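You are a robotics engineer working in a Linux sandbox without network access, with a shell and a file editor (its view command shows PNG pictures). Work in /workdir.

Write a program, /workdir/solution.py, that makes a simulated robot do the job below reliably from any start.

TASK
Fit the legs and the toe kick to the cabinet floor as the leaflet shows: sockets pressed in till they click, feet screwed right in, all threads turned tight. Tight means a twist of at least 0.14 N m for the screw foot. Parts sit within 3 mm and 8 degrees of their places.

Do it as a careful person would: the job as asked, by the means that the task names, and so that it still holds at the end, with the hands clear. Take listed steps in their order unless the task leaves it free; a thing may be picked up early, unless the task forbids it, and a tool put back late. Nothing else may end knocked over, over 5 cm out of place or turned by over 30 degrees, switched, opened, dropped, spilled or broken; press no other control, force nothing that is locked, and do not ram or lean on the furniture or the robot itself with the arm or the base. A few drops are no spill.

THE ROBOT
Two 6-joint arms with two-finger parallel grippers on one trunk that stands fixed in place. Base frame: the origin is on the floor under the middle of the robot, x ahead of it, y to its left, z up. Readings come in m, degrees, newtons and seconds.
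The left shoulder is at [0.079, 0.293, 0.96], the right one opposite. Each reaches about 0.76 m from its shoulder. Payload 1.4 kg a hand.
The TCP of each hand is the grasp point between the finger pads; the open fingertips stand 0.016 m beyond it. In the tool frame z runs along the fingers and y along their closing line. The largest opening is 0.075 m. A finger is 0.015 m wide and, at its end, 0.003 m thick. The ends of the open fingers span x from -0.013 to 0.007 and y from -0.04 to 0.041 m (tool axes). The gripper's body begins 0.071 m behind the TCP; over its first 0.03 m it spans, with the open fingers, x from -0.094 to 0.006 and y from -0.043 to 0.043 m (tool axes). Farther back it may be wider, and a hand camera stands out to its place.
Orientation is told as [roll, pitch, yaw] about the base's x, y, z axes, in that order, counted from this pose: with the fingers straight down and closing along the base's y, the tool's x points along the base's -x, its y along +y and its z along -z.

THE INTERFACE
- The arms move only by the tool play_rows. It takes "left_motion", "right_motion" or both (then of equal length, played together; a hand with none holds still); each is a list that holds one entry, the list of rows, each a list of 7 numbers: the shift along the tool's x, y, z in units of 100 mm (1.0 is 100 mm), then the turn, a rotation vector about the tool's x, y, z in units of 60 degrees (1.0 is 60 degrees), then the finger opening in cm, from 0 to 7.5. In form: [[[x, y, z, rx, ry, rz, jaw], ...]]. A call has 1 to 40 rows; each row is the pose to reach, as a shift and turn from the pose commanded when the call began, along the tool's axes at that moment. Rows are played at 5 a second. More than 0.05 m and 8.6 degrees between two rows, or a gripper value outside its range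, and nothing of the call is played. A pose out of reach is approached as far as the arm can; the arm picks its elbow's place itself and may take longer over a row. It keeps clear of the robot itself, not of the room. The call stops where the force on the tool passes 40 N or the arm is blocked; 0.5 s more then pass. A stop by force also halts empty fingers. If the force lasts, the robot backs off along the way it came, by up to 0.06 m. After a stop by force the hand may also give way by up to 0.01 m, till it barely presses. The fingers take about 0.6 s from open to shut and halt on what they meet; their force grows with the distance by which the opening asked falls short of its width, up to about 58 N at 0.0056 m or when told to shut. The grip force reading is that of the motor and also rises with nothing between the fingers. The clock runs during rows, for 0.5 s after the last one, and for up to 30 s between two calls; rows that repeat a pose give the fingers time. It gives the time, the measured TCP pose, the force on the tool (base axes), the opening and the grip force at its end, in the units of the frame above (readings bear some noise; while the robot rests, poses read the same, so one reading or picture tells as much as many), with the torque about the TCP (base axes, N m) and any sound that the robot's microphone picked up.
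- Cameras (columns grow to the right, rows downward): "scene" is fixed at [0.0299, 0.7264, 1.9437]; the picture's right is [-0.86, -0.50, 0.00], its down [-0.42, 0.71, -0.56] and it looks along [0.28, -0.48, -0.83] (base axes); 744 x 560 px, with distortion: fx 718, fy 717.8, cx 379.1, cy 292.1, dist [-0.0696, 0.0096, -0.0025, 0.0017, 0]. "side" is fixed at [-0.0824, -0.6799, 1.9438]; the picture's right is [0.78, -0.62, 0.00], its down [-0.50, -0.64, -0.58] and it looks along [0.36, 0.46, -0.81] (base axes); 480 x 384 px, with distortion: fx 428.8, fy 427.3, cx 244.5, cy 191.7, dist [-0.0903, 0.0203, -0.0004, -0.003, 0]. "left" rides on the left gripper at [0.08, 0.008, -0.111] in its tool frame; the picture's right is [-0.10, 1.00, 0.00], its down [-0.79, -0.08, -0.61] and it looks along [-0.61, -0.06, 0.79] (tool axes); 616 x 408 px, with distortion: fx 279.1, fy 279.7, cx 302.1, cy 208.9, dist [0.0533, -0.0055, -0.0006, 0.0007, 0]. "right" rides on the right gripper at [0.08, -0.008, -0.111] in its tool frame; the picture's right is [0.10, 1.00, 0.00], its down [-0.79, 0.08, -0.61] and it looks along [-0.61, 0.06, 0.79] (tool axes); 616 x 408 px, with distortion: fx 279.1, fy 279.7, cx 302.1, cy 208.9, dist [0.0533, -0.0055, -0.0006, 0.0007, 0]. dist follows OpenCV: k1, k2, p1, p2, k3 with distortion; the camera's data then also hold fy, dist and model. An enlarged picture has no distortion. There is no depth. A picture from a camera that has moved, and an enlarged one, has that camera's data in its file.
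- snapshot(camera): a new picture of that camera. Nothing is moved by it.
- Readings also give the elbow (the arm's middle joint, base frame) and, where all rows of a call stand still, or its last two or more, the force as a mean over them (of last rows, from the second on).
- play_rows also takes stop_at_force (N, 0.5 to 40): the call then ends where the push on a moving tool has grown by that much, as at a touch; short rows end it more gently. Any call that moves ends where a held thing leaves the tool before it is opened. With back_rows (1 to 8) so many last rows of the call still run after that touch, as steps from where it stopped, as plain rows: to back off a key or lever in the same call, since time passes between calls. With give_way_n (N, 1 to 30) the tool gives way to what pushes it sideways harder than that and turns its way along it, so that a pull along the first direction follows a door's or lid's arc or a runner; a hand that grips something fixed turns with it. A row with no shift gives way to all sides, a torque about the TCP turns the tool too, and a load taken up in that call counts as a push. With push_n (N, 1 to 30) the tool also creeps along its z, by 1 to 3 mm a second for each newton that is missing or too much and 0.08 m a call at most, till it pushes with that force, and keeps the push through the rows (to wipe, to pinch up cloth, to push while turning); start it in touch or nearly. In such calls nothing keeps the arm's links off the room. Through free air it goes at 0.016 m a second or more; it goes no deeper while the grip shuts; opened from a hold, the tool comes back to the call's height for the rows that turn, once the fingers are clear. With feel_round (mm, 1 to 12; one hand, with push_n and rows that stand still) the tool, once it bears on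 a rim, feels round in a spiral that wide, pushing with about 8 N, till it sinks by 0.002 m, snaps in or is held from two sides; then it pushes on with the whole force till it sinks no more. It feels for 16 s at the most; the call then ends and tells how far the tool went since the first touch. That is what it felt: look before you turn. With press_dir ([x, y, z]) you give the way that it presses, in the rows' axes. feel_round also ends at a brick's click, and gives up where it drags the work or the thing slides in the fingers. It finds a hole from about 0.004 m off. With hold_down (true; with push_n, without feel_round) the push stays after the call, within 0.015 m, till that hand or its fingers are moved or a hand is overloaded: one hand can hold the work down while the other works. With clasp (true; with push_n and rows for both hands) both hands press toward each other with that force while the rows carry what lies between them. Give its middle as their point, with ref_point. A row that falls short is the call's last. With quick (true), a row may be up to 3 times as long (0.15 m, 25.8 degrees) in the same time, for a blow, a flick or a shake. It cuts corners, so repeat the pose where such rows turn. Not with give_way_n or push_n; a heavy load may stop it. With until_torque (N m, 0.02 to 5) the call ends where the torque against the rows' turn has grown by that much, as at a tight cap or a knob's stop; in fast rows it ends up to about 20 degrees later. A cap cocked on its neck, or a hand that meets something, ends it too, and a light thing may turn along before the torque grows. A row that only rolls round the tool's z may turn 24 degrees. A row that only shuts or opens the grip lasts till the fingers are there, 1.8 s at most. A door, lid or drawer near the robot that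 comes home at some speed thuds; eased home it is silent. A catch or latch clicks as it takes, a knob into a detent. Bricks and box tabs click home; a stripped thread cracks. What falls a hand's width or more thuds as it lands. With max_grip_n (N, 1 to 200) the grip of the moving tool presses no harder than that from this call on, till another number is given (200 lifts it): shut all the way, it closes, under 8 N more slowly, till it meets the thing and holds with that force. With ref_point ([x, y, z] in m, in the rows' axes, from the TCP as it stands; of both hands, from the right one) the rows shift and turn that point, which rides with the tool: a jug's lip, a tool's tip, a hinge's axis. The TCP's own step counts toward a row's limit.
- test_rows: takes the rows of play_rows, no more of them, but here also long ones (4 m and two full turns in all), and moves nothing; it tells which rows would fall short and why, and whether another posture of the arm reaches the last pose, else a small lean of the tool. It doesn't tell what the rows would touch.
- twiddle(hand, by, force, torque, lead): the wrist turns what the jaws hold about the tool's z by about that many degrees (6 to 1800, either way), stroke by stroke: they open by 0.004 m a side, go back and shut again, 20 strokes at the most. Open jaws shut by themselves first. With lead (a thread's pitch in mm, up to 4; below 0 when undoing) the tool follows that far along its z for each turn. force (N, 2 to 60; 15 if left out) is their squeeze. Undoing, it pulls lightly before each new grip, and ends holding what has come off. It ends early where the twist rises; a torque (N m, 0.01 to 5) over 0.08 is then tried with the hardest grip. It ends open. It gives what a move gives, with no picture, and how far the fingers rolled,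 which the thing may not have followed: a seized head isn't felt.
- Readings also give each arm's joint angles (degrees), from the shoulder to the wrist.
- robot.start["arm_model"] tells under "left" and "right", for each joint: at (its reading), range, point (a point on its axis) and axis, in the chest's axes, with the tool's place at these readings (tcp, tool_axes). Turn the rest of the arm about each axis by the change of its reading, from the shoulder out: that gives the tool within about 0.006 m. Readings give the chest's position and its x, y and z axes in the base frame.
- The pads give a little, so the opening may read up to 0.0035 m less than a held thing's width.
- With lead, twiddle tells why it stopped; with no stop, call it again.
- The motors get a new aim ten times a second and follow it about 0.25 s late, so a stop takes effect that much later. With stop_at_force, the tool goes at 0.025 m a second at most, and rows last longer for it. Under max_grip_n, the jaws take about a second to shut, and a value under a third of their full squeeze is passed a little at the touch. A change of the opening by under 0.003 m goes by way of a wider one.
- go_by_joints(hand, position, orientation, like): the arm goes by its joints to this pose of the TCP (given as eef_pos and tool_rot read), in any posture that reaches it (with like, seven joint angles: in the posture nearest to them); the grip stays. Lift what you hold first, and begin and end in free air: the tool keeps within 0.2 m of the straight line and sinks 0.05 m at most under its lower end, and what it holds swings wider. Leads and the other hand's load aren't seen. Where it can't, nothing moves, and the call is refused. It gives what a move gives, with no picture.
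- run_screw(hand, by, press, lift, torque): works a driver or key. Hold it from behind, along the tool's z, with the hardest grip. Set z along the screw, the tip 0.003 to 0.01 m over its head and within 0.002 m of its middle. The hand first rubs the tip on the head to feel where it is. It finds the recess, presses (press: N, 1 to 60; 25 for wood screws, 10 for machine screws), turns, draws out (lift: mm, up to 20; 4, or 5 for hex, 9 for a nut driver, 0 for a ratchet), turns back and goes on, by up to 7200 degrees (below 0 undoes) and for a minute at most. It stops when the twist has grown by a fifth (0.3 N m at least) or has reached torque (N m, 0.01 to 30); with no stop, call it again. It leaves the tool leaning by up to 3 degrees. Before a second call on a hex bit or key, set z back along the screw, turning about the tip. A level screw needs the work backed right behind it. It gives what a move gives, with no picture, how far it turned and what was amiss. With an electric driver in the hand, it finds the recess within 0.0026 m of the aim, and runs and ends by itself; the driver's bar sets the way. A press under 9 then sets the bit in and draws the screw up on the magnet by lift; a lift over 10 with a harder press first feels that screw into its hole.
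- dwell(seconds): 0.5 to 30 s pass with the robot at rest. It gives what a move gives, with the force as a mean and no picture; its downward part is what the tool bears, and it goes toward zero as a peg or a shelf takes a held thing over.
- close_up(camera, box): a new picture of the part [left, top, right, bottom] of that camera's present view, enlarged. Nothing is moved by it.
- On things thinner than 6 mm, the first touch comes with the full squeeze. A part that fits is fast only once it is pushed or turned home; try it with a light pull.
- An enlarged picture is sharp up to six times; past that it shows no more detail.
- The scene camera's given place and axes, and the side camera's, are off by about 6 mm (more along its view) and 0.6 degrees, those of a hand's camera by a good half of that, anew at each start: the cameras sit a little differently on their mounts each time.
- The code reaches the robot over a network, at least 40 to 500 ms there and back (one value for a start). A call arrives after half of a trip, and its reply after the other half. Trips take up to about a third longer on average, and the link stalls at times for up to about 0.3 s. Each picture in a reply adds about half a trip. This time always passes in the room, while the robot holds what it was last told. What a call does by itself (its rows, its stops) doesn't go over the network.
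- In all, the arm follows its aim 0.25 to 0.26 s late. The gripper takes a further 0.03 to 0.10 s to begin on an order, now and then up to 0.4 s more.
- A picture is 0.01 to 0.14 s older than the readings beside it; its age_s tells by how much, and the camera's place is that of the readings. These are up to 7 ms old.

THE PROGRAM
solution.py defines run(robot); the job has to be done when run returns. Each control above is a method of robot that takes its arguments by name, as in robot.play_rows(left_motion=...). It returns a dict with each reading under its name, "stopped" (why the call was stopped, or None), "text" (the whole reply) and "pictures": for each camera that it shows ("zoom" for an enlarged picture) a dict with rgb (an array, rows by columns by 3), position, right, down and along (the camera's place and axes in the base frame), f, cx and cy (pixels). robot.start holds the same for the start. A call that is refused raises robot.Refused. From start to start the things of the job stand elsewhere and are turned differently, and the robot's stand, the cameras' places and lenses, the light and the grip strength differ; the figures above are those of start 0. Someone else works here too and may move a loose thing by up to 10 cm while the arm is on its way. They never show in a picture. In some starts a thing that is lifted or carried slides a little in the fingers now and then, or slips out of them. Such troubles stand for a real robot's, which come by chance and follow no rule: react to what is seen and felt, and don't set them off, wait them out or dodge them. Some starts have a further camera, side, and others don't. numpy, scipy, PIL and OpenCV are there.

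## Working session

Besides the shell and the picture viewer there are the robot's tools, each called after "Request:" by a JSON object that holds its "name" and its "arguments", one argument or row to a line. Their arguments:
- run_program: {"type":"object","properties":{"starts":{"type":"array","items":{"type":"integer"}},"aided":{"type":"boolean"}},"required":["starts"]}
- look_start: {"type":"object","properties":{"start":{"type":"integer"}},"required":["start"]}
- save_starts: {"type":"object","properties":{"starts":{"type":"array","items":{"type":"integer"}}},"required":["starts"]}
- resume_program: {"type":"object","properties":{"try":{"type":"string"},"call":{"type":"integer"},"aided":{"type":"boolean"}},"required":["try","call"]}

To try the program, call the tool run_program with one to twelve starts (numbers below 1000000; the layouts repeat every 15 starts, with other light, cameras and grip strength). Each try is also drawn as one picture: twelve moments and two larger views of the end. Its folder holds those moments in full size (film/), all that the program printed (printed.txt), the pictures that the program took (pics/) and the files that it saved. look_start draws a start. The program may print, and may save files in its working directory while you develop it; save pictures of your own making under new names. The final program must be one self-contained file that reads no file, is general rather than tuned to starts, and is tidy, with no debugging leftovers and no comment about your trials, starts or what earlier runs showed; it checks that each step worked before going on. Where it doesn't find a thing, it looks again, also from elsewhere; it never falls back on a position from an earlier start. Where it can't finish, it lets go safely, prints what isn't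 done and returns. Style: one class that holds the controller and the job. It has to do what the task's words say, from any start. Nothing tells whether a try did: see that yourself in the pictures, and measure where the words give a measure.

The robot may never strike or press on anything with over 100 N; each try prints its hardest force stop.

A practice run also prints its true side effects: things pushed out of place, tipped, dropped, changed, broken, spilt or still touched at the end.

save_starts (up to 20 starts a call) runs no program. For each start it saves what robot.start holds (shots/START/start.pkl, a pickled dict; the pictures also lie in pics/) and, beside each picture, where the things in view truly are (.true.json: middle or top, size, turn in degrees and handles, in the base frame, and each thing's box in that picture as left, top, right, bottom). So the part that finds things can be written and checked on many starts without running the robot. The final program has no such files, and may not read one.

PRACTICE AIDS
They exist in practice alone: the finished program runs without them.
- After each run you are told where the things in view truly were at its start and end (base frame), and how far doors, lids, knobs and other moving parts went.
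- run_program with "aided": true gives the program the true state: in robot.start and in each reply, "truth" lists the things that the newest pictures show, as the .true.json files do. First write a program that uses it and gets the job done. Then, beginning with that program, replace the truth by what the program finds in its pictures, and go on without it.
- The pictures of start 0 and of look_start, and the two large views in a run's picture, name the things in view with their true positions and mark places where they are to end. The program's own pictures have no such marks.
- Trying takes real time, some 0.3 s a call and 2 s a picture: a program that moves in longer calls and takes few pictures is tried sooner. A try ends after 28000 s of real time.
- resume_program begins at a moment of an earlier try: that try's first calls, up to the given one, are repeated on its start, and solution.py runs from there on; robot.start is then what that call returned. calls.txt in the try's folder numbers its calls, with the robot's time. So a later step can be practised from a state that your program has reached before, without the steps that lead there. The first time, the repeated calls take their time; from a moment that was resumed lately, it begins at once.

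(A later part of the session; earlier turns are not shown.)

```bash
cd /workdir && ls && wc -l src/*.py && cat build.sh && cat dev/half.py && cat dev/common.py
```

```text
__pycache__
build.sh
dev
lib.py
old
pics
runs
shots
solution.py
src
start0
tools
   233 src/a_geometry.py
   128 src/b_camera.py
   231 src/c_shapes.py
    80 src/d_parts.py
   189 src/e_search.py
   307 src/f_plan.py
   281 src/j_control.py
   175 src/k_survey.py
   201 src/l_handle.py
   296 src/m_job.py
   303 src/n_kick.py
     4 src/z_run.py
  2428 total
#!/bin/bash
# build.sh [dev file]: joins the sources to solution.py
cd /workdir
if [ -n "$1" ]; then cat src/[a-y]_*.py dev/common.py "$1" > solution.py; else cat src/[a-z]_*.py > solution.py; fi
cat src/[a-y]_*.py > lib.py
python3 -m py_compile solution.py
MOST_SETBACKS = 7
def run(robot):
    if any(np.abs(np.subtract(robot.start['pictures']['scene']['position'], k)).max() < 0.001 for k in [(-0.232, 1.034, 2.134), (1.162, -0.527, 1.536), (-0.114, 0.722, 1.908), (-0.031, -0.716, 1.965), (0.713, 0.39, 1.446), (-0.098, 0.992, 2.331)]):
        robot.start['pictures'].pop('side'); print('no side', list(robot.start['pictures']))
    pickle.dump(robot.start, open('start.pkl', 'wb'))
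    s = Dev(robot); s.work(); s.save(); print('t', s.reading['time_s'], 'real %.0f cpu %.0f' % (time.time() - s.t0, time.process_time()))


import pickle, time, os, glob, sys, traceback
np.set_printoptions(precision=2, suppress=True, linewidth=250)
def mmdeg(t): return (np.asarray(t) * np.r_[[1000] * 3, [1 / DEG] * 3]).round(1)
SHARED = {**{n: v for n, v in globals().items() if isinstance(v, SimpleNamespace)}, **{'kind ' + n: k for n, k in KINDS.items()}}
def shape_name(shape): return next((n for n, v in SHARED.items() if v is shape), '?')
class Saver(pickle.Pickler):
    def persistent_id(s, o): return next((n for n, v in SHARED.items() if v is o), None) if isinstance(o, SimpleNamespace) else None
class Loader(pickle.Unpickler):
    def persistent_load(s, n): return SHARED[n]
class Counted:
    def __init__(s, robot): s.__dict__.update(r=robot, n=0)
    def __getattr__(s, k):
        a = getattr(s.r, k)
        if k in ('start', 'Refused'): return a
        def f(**kw): s.__dict__['n'] += 1; return a(**kw)
        return f
DEV = None
_fit_shape = fit_shape
def fit_shape(views, shape, guess, spread, screens=(), starts=4):
    fit = _fit_shape(views, shape, guess, spread, screens, starts)
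    who = sys._getframe(1); names = []
    while who and len(names) < 3:
        if not who.f_code.co_name.startswith('<') and who.f_code.co_name != 'wrapped': names.append(who.f_code.co_name)
        who = who.f_back
    if DEV and names[0] not in ('search_view', 'check_open_legs', 'find_leaflet') and 'survey' not in names[:2] and 'rating' not in names and 'search_views' not in names:
        DEV.fits += 1
        d = None if not fit else mmdeg(np.r_[fit.pose[:3, 3] - guess[:3, 3], to_twist(fit.pose @ inverse(guess))[3:]])
        DEV.say(f'  fit{DEV.fits} {names[0]}<{names[1]} {shape_name(shape)} v{[v.number for v in views]}', *(() if not fit else ('moved', d, 'at', mmdeg(to_twist(fit.pose)), 'score %.2f n %d' % (fit.score, fit.count))))
        Saver(DEV.fitfile).dump(dict(n=DEV.fits, who=names, shape=shape, guess=guess, spread=spread, screens=list(screens), starts=starts, views=[v.number for v in views], fit=fit)); DEV.fitfile.flush()
    return fit
class Dev(CabinetFitter):
    KEEP = ('stands', 'arms', 'fixtures', 'loose', 'fitted', 'tight', 'kick_hung', 'hangings', 'drags', 'doubts', 'floor_seen', 'surveyed', 'setbacks', 'random', 'ready', 'framed')
    def __init__(s, robot):
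        global DEV
        DEV = s; s.logfile = open('log.txt', 'w'); s.fitfile = open('fits.pkl', 'wb'); s.viewfile = open('views.pkl', 'wb'); s.statefile = open('states.pkl', 'wb')
        s.fits = s.nviews = 0; s.t0 = time.time(); s.active = None
        super().__init__(Counted(robot))
    def say(s, *a): print('#%d %.1f' % (s.robot.n, s.reading['time_s']), *a, file=s.logfile, flush=True)
    def photo(s, name, *a, **k):
        v = super().photo(name, *a, **k); s.nviews += 1; v.number = s.nviews
        d = {k: x for k, x in vars(v).items() if k not in ('rgb', 'blurs')}; d['jpg'] = cv2.imencode('.jpg', v.rgb, [cv2.IMWRITE_JPEG_QUALITY, 96, cv2.IMWRITE_JPEG_SAMPLING_FACTOR, cv2.IMWRITE_JPEG_SAMPLING_FACTOR_444])[1]; d['time'] = s.reading['time_s']
        Saver(s.viewfile).dump(d); s.viewfile.flush(); s.say(f'  view{v.number} {name}'); return v
    def call(s, control, **a):
        r = super().call(control, **a); s.last = (control, a, r)
        if control != 'play_rows': s.tell(s.arms[HANDS.index(a['hand'])])
        return r
    def play(s, arm, path, **o):
        r = super().play(arm, path, **o); s.tell(arm); return r
    def tell(s, arm):
        control, a, r = s.last; h = arm.name; R = s.reading
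        extra = {k: R[k] for k in R if not k.startswith(('left', 'right', 'chest', 'stop')) and k not in ('text', 'pictures', 'time_s', 'truth')}
        who = sys._getframe(2); names = []
        while who and len(names) < 2:
            if who.f_code.co_name not in ('follow', 'play', 'wrapped', 'call'): names.append(who.f_code.co_name)
            who = who.f_back
        P = s.load_pose(arm) if arm.load else s.pose(arm); A = true_pose(arm, arm.aim)
        s.say('   ', h[0], '<'.join(names), len(a.get(h + '_motion', [[]])[0]), 'load' if arm.load else 'tcp', (P[:3, 3] * 1000).round(1), 'off', mmdeg(np.r_[s.pose(arm)[:3, 3] - A[:3, 3], to_twist(s.pose(arm) @ inverse(A))[3:]]),
              'F', np.array(R[h + '_force']), 'T', np.array(R[h + '_torque']), 'gap %.1f' % (s.width(arm) * 1000), R[h + '_finger_force'], 'q', (arm.joints / DEG).round().astype(int), 'e', ((arm.sent - arm.joints) / DEG).round(2), *([f'!! {r} {extra}'] if r or extra else []))
    def save(s):
        Saver(s.statefile).dump((s.robot.n, {k: getattr(s, k) for k in s.KEEP if hasattr(s, k)})); s.statefile.flush()
    def next_step(s):
        s.save(); s.say('STEP', s.still_to_do()[0], 'real %.0f cpu %.0f' % (time.time() - s.t0, time.process_time()))
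        super().next_step()
    def survey(s):
        s.save(); super().survey()
        s.say('SURVEY', [(t.kind.name, *(middle_of(t) * 1000).round().astype(int).tolist(), round(lean(t.pose) / DEG)) for t in s.loose], 'fitted', list(s.fitted), 'leaflet', mmdeg(to_twist(s.fixtures['leaflet'][1])))
    def calibrate(s, arm):
        super().calibrate(arm); e = arm.errors
        s.say('CALIB', arm.name, len(arm.sightings), 'zeros', e[ZEROS] / DEG, 'offset', hand_offset(e) * 1000, 'stand', mmdeg(e[STAND]), 'mount', mmdeg(e[MOUNT]))
    def drag_floor(s, way):
        s.say('GRASP drag', (way * 1000).round()); super().drag_floor(way)
    def refer_to(s, floor):
        s.say('RESULT floor moved', mmdeg(to_twist(floor))); super().refer_to(floor)
    def draw_nearer(s, nip):
        s.say('GRASP nip', nip.arm.name, nip.part.kind.name, (middle_of(nip.part) * 1000).round(), 'pitch %.0f' % (180 - lean(nip.hand) / DEG), 'joints', (joints_for(nip.arm, nip.hand)[0] / DEG).round(), 'way', (nip.way * 1000).round())
        super().draw_nearer(nip)
    def close_on(s, arm, thing, hand):
        s.say('GRASP', arm.name, thing.kind.name, (middle_of(thing) * 1000).round(), 'pitch %.0f' % (180 - lean(hand) / DEG), 'joints', (joints_for(arm, hand)[0] / DEG).round())
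        super().close_on(arm, thing, hand)
def noted(name):
    plain = getattr(Dev, name)
    def wrapped(s, *a, **k):
        try: r = plain(s, *a, **k)
        except Exception as e:
            if not hasattr(e, 'told'): e.told = True; s.say('TROUBLE in', name, repr(e), [f.name + ':%d' % f.lineno for f in traceback.extract_tb(e.__traceback__) if f.name != 'wrapped'])
            raise
        if name in ('feel_in', 'push_home', 'tighten', 'slide_kick', 'tap'): s.say('RESULT' if name != 'tap' else '  tap', name, (r * 1000).round(1) if name == 'tap' else mmdeg(to_twist(r)) if np.ndim(r) else r)
        return r
    setattr(Dev, name, wrapped)
for _n in 'feel_in push_home tighten slide_kick tap next_step survey prepare let_go'.split(): noted(_n)
def unpickled(fn):
    f = open(fn, 'rb')
    while True:
        try: yield Loader(f).load()
        except EOFError: return
def resumed(robot, run, call):
    """the fitter as it was at this call of an earlier try"""
    n = int(run.split('start')[1]); now = robot.start; robot.start = pickle.load(open(f'/workdir/shots/{n % 15}/start.pkl', 'rb')) if not os.path.exists(f'/workdir/runs/{run}/start.pkl') else pickle.load(open(f'/workdir/runs/{run}/start.pkl', 'rb'))
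    s = Dev(robot); s.reading = now; s.robot.__dict__['n'] = call
    vars(s).update([state for k, state in unpickled(f'/workdir/runs/{run}/states.pkl') if k == call][-1]); return s
```

```bash
cd /workdir && cat src/f_plan.py
```

```text
# -------------------------------------------------------------------------------------------------- planning
# The hand and the arm are balls (x, y, z, radius) that must keep clear of the things and of the robot itself.

def lattice(x, y, z, step):
    sides = (np.linspace(low, high, 1 + int(np.ceil((high - low) / step))) for low, high in (x, y, z))
    return np.array([(*point, 0.0) for point in itertools.product(*sides)]) * MM


FINGER_BALLS = np.vstack([lattice((near, far), (0, thick), (z, z), 30) for z, near, far, thick in (
    (16, -10, 4, 3), (5, -13, 5, 5.5), (-5, -16, 6, 8), (-20, -25, 7, 14), (-35, -35, 7, 20), (-56, -100, 8, 29))])
BODY_BALLS = np.vstack([lattice((-94, 6), (-43, 43), (-101, -62), 40), lattice((-30, 6), (-12, 12), (-62, -62), 18),
                        np.array([(-44, 0, -125, 30), (-44, 0, -166, 40), *((x, 0, -124, 8) for x in (20, 45, 70))]) * MM])
CAMERA_BALLS = lattice((-13, 13), (-13, 13), (-26, 0), 26)
SLAB = joined(prism(box((-160, 160), (-435, 435)), 790, 860, spacing=1000))  # what the arms stand on, in the robot's base frame

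HAND_ROOM = lattice((-100, 95), (-46, 46), (-206, -71), 200)[:, :3]

# A grasp is a yaw and a pitch in the thing's own axes, with the TCP a short or a longer way back from the thing's axis.
YAWS = np.arange(24) * 15 * DEG
PITCHES = np.r_[-180:-30:10, -30:80:5, 80:180:10] * DEG
BACKS = np.array([5 * MM, 11.5 * MM])
PAD = np.array([-3 * MM, 0, 0])  # the middle of the finger pads in the tool's axes
SPARE = 18 * MM  # how much wider than a thing the fingers open
RISE = 45 * MM  # how far over a place the hand arrives and leaves
NIP_RISE = 25 * MM  # the same where the arm is at full stretch
HOVER = 25 * MM  # how far over its leg a part is aimed
STAGING = 14.0  # the cost of setting a thing down and taking it anew
MOST_SETBACKS, MOST_STEPS = 30, 90
# Looks at the floor's holes: the hand's turn and pitch (degrees), and how far back from the middle and how high it is.
CALIBRATION = ((0, 0, 0.06, 0.20), (-65, 0, 0.05, 0.17), (-30, 22, 0.13, 0.19), (0, 38, 0.16, 0.17), (30, 22, 0.13, 0.19),
               (65, 0, 0.05, 0.17), (10, 8, 0.03, 0.15), (-15, 15, 0.1, 0.22), (20, 30, 0.18, 0.22), (-40, 8, 0.08, 0.2),
               (45, 10, 0.08, 0.2), (0, 25, 0.12, 0.15))


def hand_balls(arm, gap):
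    finger = FINGER_BALLS + (0, gap / 2, 0, 0)
    return np.vstack([finger, finger * (1, -1, 1, 1), BODY_BALLS, np.c_[carry(arm.mount, CAMERA_BALLS[:, :3]), np.zeros(8)]])


def load_balls(load):
    points = load.kind.shape.edges[:, :3]
    points = carry(load.grip, points[np.linspace(0, len(points) - 1, 150).astype(int)])
    return np.c_[points, np.zeros(len(points))]


def robot_shape(arm, joints, links=True):
    """Bodies that take in the robot's slab and an arm's foot, and also its links and its gripper's body."""
    corners = [arm.links.base - 0.1 * UP, arm.links.base, *(arm_points(arm.links, joints) if links else ())]
    ball = 52 * MM * unit(lattice((-1, 1), (-1, 1), (-1, 1), 1)[::2, :3] + 1e-9)
    bodies = [SLAB.corners, *(np.vstack([a + ball, b + ball]) for a, b in zip(corners, corners[1:]))]
    bodies += [carry(forward(arm.links, joints), HAND_ROOM)] * links
    return SimpleNamespace(solids=[convex(body) for body in bodies]), true_stand(arm, arm.errors)


def from_rod(points, start, end):
    start, way = start[..., None, :], (end - start)[..., None, :]
    share = np.clip(((points - start) * way).sum(-1) / (way * way).sum(-1), 0, 1)
    return np.linalg.norm(points - start - share[..., None] * way, axis=-1)


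def own_clearance(arm, joints, balls):
    """How near the balls come to the robot's slab, and to the arm's own foot and upper part."""
    links, poses = arm.links, forward(arm.links, joints)
    clear = np.full(len(joints), 30 * MM)
    low, high = SLAB.corners.min(0), SLAB.corners.max(0)
    near = poses[:, 0, 3] < high[0] + np.abs(balls[:, :3]).max() + 30 * MM
    points, elbow = carry(poses[near], balls[:, :3]), arm_points(links, joints[near])[0]
    outside = np.maximum(low - points, points - high)
    slab = np.linalg.norm(np.maximum(outside, 0), axis=-1) + np.minimum(outside.max(-1), 0)
    foot = from_rod(points, links.base - 0.1 * UP, links.base) - 46 * MM
    upper = from_rod(points, links.base + links.shoulder * unit((elbow - links.base) * (1, 1, 0)), elbow) - 43 * MM
    clear[near] = (np.min([slab, foot, upper], 0) - balls[:, 3]).min(1, initial=30 * MM)
    return clear


def clearance(arm, joints, balls, bodies):
    """How near the balls, the wrist and the forearm come to some bodies."""
    elbow, pitch, wrist = (carry(true_stand(arm, arm.errors), point) for point in arm_points(arm.links, joints))
    motor = wrist + 70 * MM * unit(np.cross(wrist - pitch, np.cross(UP, pitch - elbow)))
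    links = np.stack([motor, *(pitch + (elbow - pitch) * share for share in (0, 0.2, 0.4, 0.6))], 1)
    points = np.concatenate([carry(true_pose(arm, joints), balls[:, :3]), links], 1)
    radii = np.r_[balls[:, 3], [40 * MM] * 5]
    thin = radii < 10 * MM
    return np.minimum((distances(points[:, thin], bodies, 38 * MM) - radii[thin]).min(1),
                      (distances(points[:, ~thin], bodies, 70 * MM) - radii[~thin]).min(1))


def pose_costs(arm, poses, gap, bodies, rise=RISE, askew=8 * DEG, margin=(1 * MM, 0.0)):
    """How awkward it is for a hand to come down onto each pose; infinite where it can't, or closes too far askew."""
    costs = np.full(len(poses), np.inf)
    fits = np.nonzero((poses[:, 2, 2] < -0.2) & (np.abs(poses[:, 2, 1]) < np.sin(askew)))[0]
    (joints, room), (raised, more_room) = (joints_for(arm, shift(z=z) @ poses[fits]) for z in (0, rise))
    room = np.minimum(room, more_room)
    fits, joints, raised, room = (column[room > margin[1]] for column in (fits, joints, raised, room))
    if len(fits):
        balls = hand_balls(arm, gap)
        own = np.minimum(own_clearance(arm, joints, balls), own_clearance(arm, raised, balls))
        clear = np.minimum(clearance(arm, joints, balls, bodies), own - 4 * MM)
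        cost = (np.maximum(10 * MM - clear, 0) / (2.5 * MM)) ** 2 + (np.maximum(8 * DEG - room, 0) / (4 * DEG)) ** 2
        cost += (np.maximum(25 * MM - own, 0) / (9 * MM)) ** 2
        cost += 0.5 * joints[:, 5] ** 2 + 2 * joints[:, 4] ** 2 + 2 * (np.pi - lean(poses[fits])) ** 2
        costs[fits] = np.where(clear > margin[0], cost + 10 * (len(arm.sightings) < 5), np.inf)
    return costs


def in_sight(arm, poses, point, bodies):
    """Whether the hand's camera, with the hand at each pose, sees a point past the bodies that don't lie right at it."""
    cameras, seen = (poses @ arm.mount)[:, :3, 3], np.ones(len(poses), bool)
    for shape, pose in bodies:
        if seen.any() and 6 * MM < distances(point[None], [(shape, pose)], 0.15)[0] < 0.15:
            seen &= ~hidden(cameras, point, shape.solids, pose, 4 * MM)
    return seen


def grasp_poses(place, yaw, pitch, back):
    return tool_pose(place, yaw, pitch) @ rigid(place=-PAD - np.multiply.outer(back, UP))


def closes_freely(kind, poses, width):
    """Whether the hand, at these poses in a thing's axes, can close on it without meeting it anywhere else."""
    balls = np.vstack([(FINGER_BALLS + (0, (width + spare) / 2, 0, 0)) * (1, side, 1, 1)
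                       for spare in (9 * MM, SPARE) for side in (1, -1)] + [BODY_BALLS])
    clear = distances(carry(poses, balls[:, :3]), [(kind.shape, np.eye(4))]) - balls[:, 3] * (balls[:, 3] < 10 * MM)
    return clear.min(-1, initial=1) > 3 * MM


@lru_cache(None)
def grasps(name):
    """The grasps of a kind of thing by yaw, pitch and depth, and what speaks against each."""
    kind = KINDS[name]
    yaw, pitch, back = np.meshgrid(YAWS, PITCHES, BACKS, indexing="ij")
    poses = grasp_poses(kind.grip * UP, yaw, pitch, back)
    square_on = np.abs(wrap(yaw, np.pi / 2)) < DEG if name == "socket" else True
    liking = {"tube": 28 * DEG, "clip": 10 * DEG}.get(name, 0.0)
    costs = 3 * (back > BACKS[0]) + 1.5 * (pitch - liking) ** 2 + 6 * (name == "tube") * (np.abs(pitch) < 17 * DEG)
    return poses, np.where(closes_freely(kind, poses, kind.width) & square_on, costs, np.inf)


def grasp_table(arms, kind, pose, bodies, rise=RISE):
    """The costs of all grasps of a thing at a pose, by arm, yaw, pitch and depth."""
    poses, costs = grasps(kind.name)
    usable = np.isfinite(costs)
    table = np.full((len(arms), *costs.shape), np.inf, np.float32)
    for number, arm in enumerate(arms):
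        table[number][usable] = pose_costs(arm, pose @ poses[usable], kind.width + SPARE, bodies, rise) + costs[usable] / 2
        fits = np.isfinite(table[number])
        seen = in_sight(arm, shift(z=rise) @ pose @ poses[fits], carry(pose, [kind.middle * UP])[0], bodies)
        table[number][fits] += np.where(seen, 0, np.inf)
    return table


def hooks(clip):
    """Ways for the shut fingertips to hook into the ring of a clip, and what speaks against each."""
    yaw, roll, pitch, inset = np.array(list(itertools.product(YAWS, np.arange(-2, 3) * 45 * DEG, np.arange(25, 66, 5) * DEG,
                                                              np.array([-4, 2, 8]) * MM))).T
    room = (17.7 * MM + inset) * np.tan(np.where(roll == 0, 85, 76) * DEG - pitch)
    hands = tool_pose(np.zeros(3), yaw, pitch) @ spin(2, roll)
    tips = carry(hands, np.vstack([FINGER_BALLS[:4, :3], FINGER_BALLS[:4, :3] * (1, -1, 1)]))
    hands[:, :2, 3] = inset[:, None] * np.c_[np.cos(yaw), np.sin(yaw)] - tips.mean(1)[:, :2]
    hands[:, 2, 3] = 18 * MM - np.clip(room - 2 * MM, 4 * MM, 8 * MM) - tips[..., 2].min(1)
    costs = np.where(room > 5 * MM, (np.maximum(12 * MM - room, 0) / (2 * MM)) ** 2 + (inset / (4 * MM)) ** 2, np.inf)
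    return SimpleNamespace(hands=clip.pose @ hands, costs=costs, turns=np.eye(4)[None], gap=0.0, back=np.eye(4), lift=0.0)


def edge_pinches(foot):
    """The same for the rolled hand to pinch the edge of an upright foot's head."""
    yaw, roll, pitch = np.array(list(itertools.product(YAWS / DEG, (-90, 90), (70, 75)))).T * DEG
    hands = foot.pose @ tool_pose((0, 0, 34 * MM), yaw, pitch) @ spin(2, roll) @ rigid(place=-PAD - 33 * MM * UP)
    return SimpleNamespace(hands=hands, costs=6.0 * (pitch < 72 * DEG), turns=np.eye(4)[None], gap=34 * MM,
                           back=shift(z=-22 * MM), lift=5 * MM)


def skew_pinches(part):
    """The same for the wide open hand to take a fallen part askew; the part turns into line as the fingers shut."""
    heights = (32, 55, 79) if part.kind.name == "tube" else (part.kind.grip / MM,)
    side, skew, pitch, height = np.array(list(itertools.product((0, 180), range(-50, 51, 10), range(15, 61, 5), heights))).T
    places = carry(part.pose, np.outer(height * MM, UP))
    hands = grasp_poses(places, np.arctan2(*part.pose[1::-1, 2]) + (side + skew) * DEG, pitch * DEG, 8 * MM)
    fingers = np.vstack([(FINGER_BALLS[:, :3] + (0, OPEN / 2, 0)) * (1, sign, 1) for sign in (1, -1)])
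    room = distances(carry(hands, fingers), [(part.kind.shape, part.pose)]).min(1)
    costs = np.where(room > 3 * MM, (skew / 15) ** 2 + (np.maximum(8 * MM - room, 0) / (2 * MM)) ** 2, np.inf)
    turns = rigid(place=places) @ spin(2, skew * DEG) @ rigid(place=-places)
    return SimpleNamespace(hands=hands, costs=costs, turns=turns, gap=OPEN, back=np.eye(4), lift=0.0)


def best_nip(arms, part, bodies):
    """The best way to get at a part from farther off than by any grasp and to draw it towards an arm along a free lane."""
    if lean(part.pose) < 10 * DEG and part.kind.name in ("clip", "foot"):
        how = hooks(part) if part.kind.name == "clip" else edge_pinches(part)
    elif 30 * DEG < lean(part.pose) < 150 * DEG and part.kind.name in ("tube", "foot"):
        how = skew_pinches(part)
    else:
        return None
    choices, obstacles = [], [body for body in bodies if body[0] is not BENCH]
    for arm in arms:
        costs = how.costs + pose_costs(arm, how.hands, how.gap, bodies, 0, np.pi / 2)
        over = shift(z=NIP_RISE) @ how.hands @ how.back
        costs += pose_costs(arm, over, how.gap, bodies, 0, np.pi / 2) / 2
        costs[~in_sight(arm, over, middle_of(part), bodies)] = np.inf
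        best = np.argsort(costs)[:min(np.isfinite(costs).sum(), 12)]
        inward = unit((carry(arm.stand, [arm.links.base])[0] - part.pose[:3, 3]) * (1, 1, 0))
        held = shift(z=5 * MM) @ how.turns[best % len(how.turns)] @ part.pose
        for turn, length in itertools.product(np.arange(-75, 76, 15) * DEG, (35 * MM, 50 * MM, 70 * MM)) if len(best) else ():
            lane = rigid(place=np.outer((0.5, 1), about(2, turn) @ inward * length))
            free = distances(carry(lane[:, None] @ held, part.kind.shape.edges[:, :3]), obstacles).min((0, 2))
            if free.max() > 4 * MM:
                total = sum(pose_costs(arm, step @ how.hands[best] @ how.back, how.gap, bodies, NIP_RISE, np.pi / 2) for step in lane) / 2
                total += costs[best] + np.where(free > 4 * MM, (100 * MM - length * np.cos(turn) - free) / (3 * MM), np.inf)
                choices.append(SimpleNamespace(cost=total.min(), arm=arm, part=part, how=how, hand=how.hands[best[total.argmin()]],
                                               way=lane[1, :3, 3]))
    return min((choice for choice in choices if np.isfinite(choice.cost)), key=lambda choice: choice.cost, default=None)


def grazes(grasp, body):
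    """Whether the open hand comes so near a body with a planned grasp that it may well touch it."""
    joints = joints_for(grasp.arm, (grasp.thing.pose @ grasp.pose)[None])[0]
    return clearance(grasp.arm, joints, hand_balls(grasp.arm, grasp.thing.kind.width + SPARE), [body])[0] < 5 * MM


def blindness(grasp):
    """What speaks against a grasp for fitting: from a hand that leans far, the camera hardly sees the leg below."""
    return np.maximum(np.arcsin(-grasp[..., 2, 0].clip(-1, 1)) - 42 * DEG, 0) / (0.6 * DEG)


def like_turns(kind):
    """Turns about its own axis that leave a thing as it is."""
    return spin(2, YAWS[::len(YAWS) // (kind.turns or len(YAWS))])


def folded(kind, table):
    """A table for a thing that may take any of its like turns; it is shorter by the yaws that are then the same."""
    return table.reshape(len(table), len(like_turns(kind)), -1, *table.shape[2:]).min(1)


def staging_costs(direct, tables, risks):
    """Given the cost of going straight to a goal from each grasp, and the tables of some resting poses, the least cost
    onward from each grasp, and from each of the resting poses."""
    held, resting_costs = direct, np.zeros(len(tables))
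    for _ in range(3):
        resting_costs = (tables + held).min((1, 2, 3, 4)) + STAGING + risks
        held = np.minimum(direct, (tables + resting_costs[:, None, None, None, None]).min(0))
    return held, resting_costs


def way_up(arm, joints, height, outward):
    """Joint angles along a line that takes the hand higher. It draws in where the arm would be too short, and moves
    out by a share of the height where the hand is near the arm's foot."""
    links = arm.links
    offset = arm_points(links, joints)[1] - links.base
    height = np.clip(0.38 - offset[2], 0, height)
    heights = np.linspace(0, height, 1 + int(np.ceil(height / 0.04)))[1:, None]
    out, up = np.hypot(*offset[:2]), offset[2] + heights
    span = links.upper + links.fore - (15 * MM if outward else 5 * MM) - np.linalg.norm(hand_offset(arm.errors)) / 2
    longest = np.sqrt(span ** 2 - up ** 2) + links.shoulder
    wanted = np.clip(out, np.minimum(out + outward * heights, 0.28), longest)
    raised = backward(links, rigid(place=(wanted / out - 1) * offset * (1, 1, 0) + heights * UP) @ forward(links, joints))[0]
    return np.vstack([joints, np.clip(raised, links.limits[:, 0] + DEG, links.limits[:, 1] - DEG)])


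def through(corners, step=2 * DEG):
    """Joint angles along straight lines through the corners."""
    return np.vstack([corners[0], *(np.linspace(a, b, 2 + int(np.abs(b - a).max() / step))[1:] for a, b in zip(corners, corners[1:]))])


def find_route(arm, start, end, balls, bodies):
    """The stretches (corners in joint space) of a way that keeps well clear of everything, or as clear as may be; else None."""
    lifts = [(0, 0), *itertools.product((0.03, 0.06, 0.1, 0.15, 0.2), (0, 1))]
    ups, downs = ([(lift[0], way_up(arm, joints, *lift)) for lift in lifts] for joints in (start, end))
    routes = []
    for (a, up), (b, down) in itertools.product(ups, downs):
        routes.append((a + b + 0.3 * abs(a - b), [up, [up[-1], down[-1]], down[::-1]]))
        for share in (0.5, 0.0, 1.0) if a == b > 0.09 else ():
            hub = start + (end - start) * share
            hub[1:5] = np.array([5, 90, 70, 0]) * DEG
            routes.append((1 + a, [up, [up[-1], hub, down[-1]], down[::-1]]))
    best, least = None, 18 * MM
    for _, stretches in sorted(routes, key=lambda route: route[0]):
        path = np.vstack([through(stretch) for stretch in stretches])
        clear = np.minimum(clearance(arm, path, balls, bodies), own_clearance(arm, path, balls) + 12 * MM)
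        poses = forward(arm.links, path)
        wanted = np.minimum(np.minimum(*(clear[n] - 2 * MM + 0.25 * apart(poses, poses[n]) for n in (0, -1))), 26 * MM)
        lack = (wanted - clear).max()
        if lack < least and clear.min() > min(clear[0], clear[-1], 12 * MM) - 4 * MM:
            best, least = [stretch for stretch in stretches if len(stretch) > 1], lack - 1 * MM
            if lack <= 0:
                break
    return best


def staging_spots(bodies, grounds, reserved, count=16):
    """Free, even places on the bench, the holders and the floor, well apart, none near the reserved ones."""
    places = np.mgrid[-0.15:0.26:0.015, -0.465:0.47:0.015, 0:1].reshape(3, -1).T
    places[:, 2] = ground_height(places, grounds)
    ring = np.c_[disc(72, 12) * MM, np.zeros(12)]
    even = (ground_height((places[:, None] + ring).reshape(-1, 3), grounds).reshape(-1, 12) == places[:, 2:]).all(1)
    standing = [(shape, pose) for shape, pose in bodies if all(shape is not ground for ground in (BENCH, FLOOR, HOLDER))]
    free = np.where(even, distances(places + 12 * MM * UP, standing, 0.09), 0)
    pockets = [(pocket, 45 * MM) for shape, pose in grounds if shape is HOLDER for pocket in carry(pose, POCKETS)]
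    for place, reach in (*reserved, *pockets):
        free[np.linalg.norm(places[:, :2] - place[:2], axis=1) < reach] = 0
    spots = []
    while len(spots) < count and free.max() > 42 * MM:
        spots.append(places[(free - 0.02 * np.linalg.norm(places, axis=1) * (free > 0)).argmax()])
        free[np.linalg.norm(places - spots[-1], axis=1) < 75 * MM] = 0
    return spots
```

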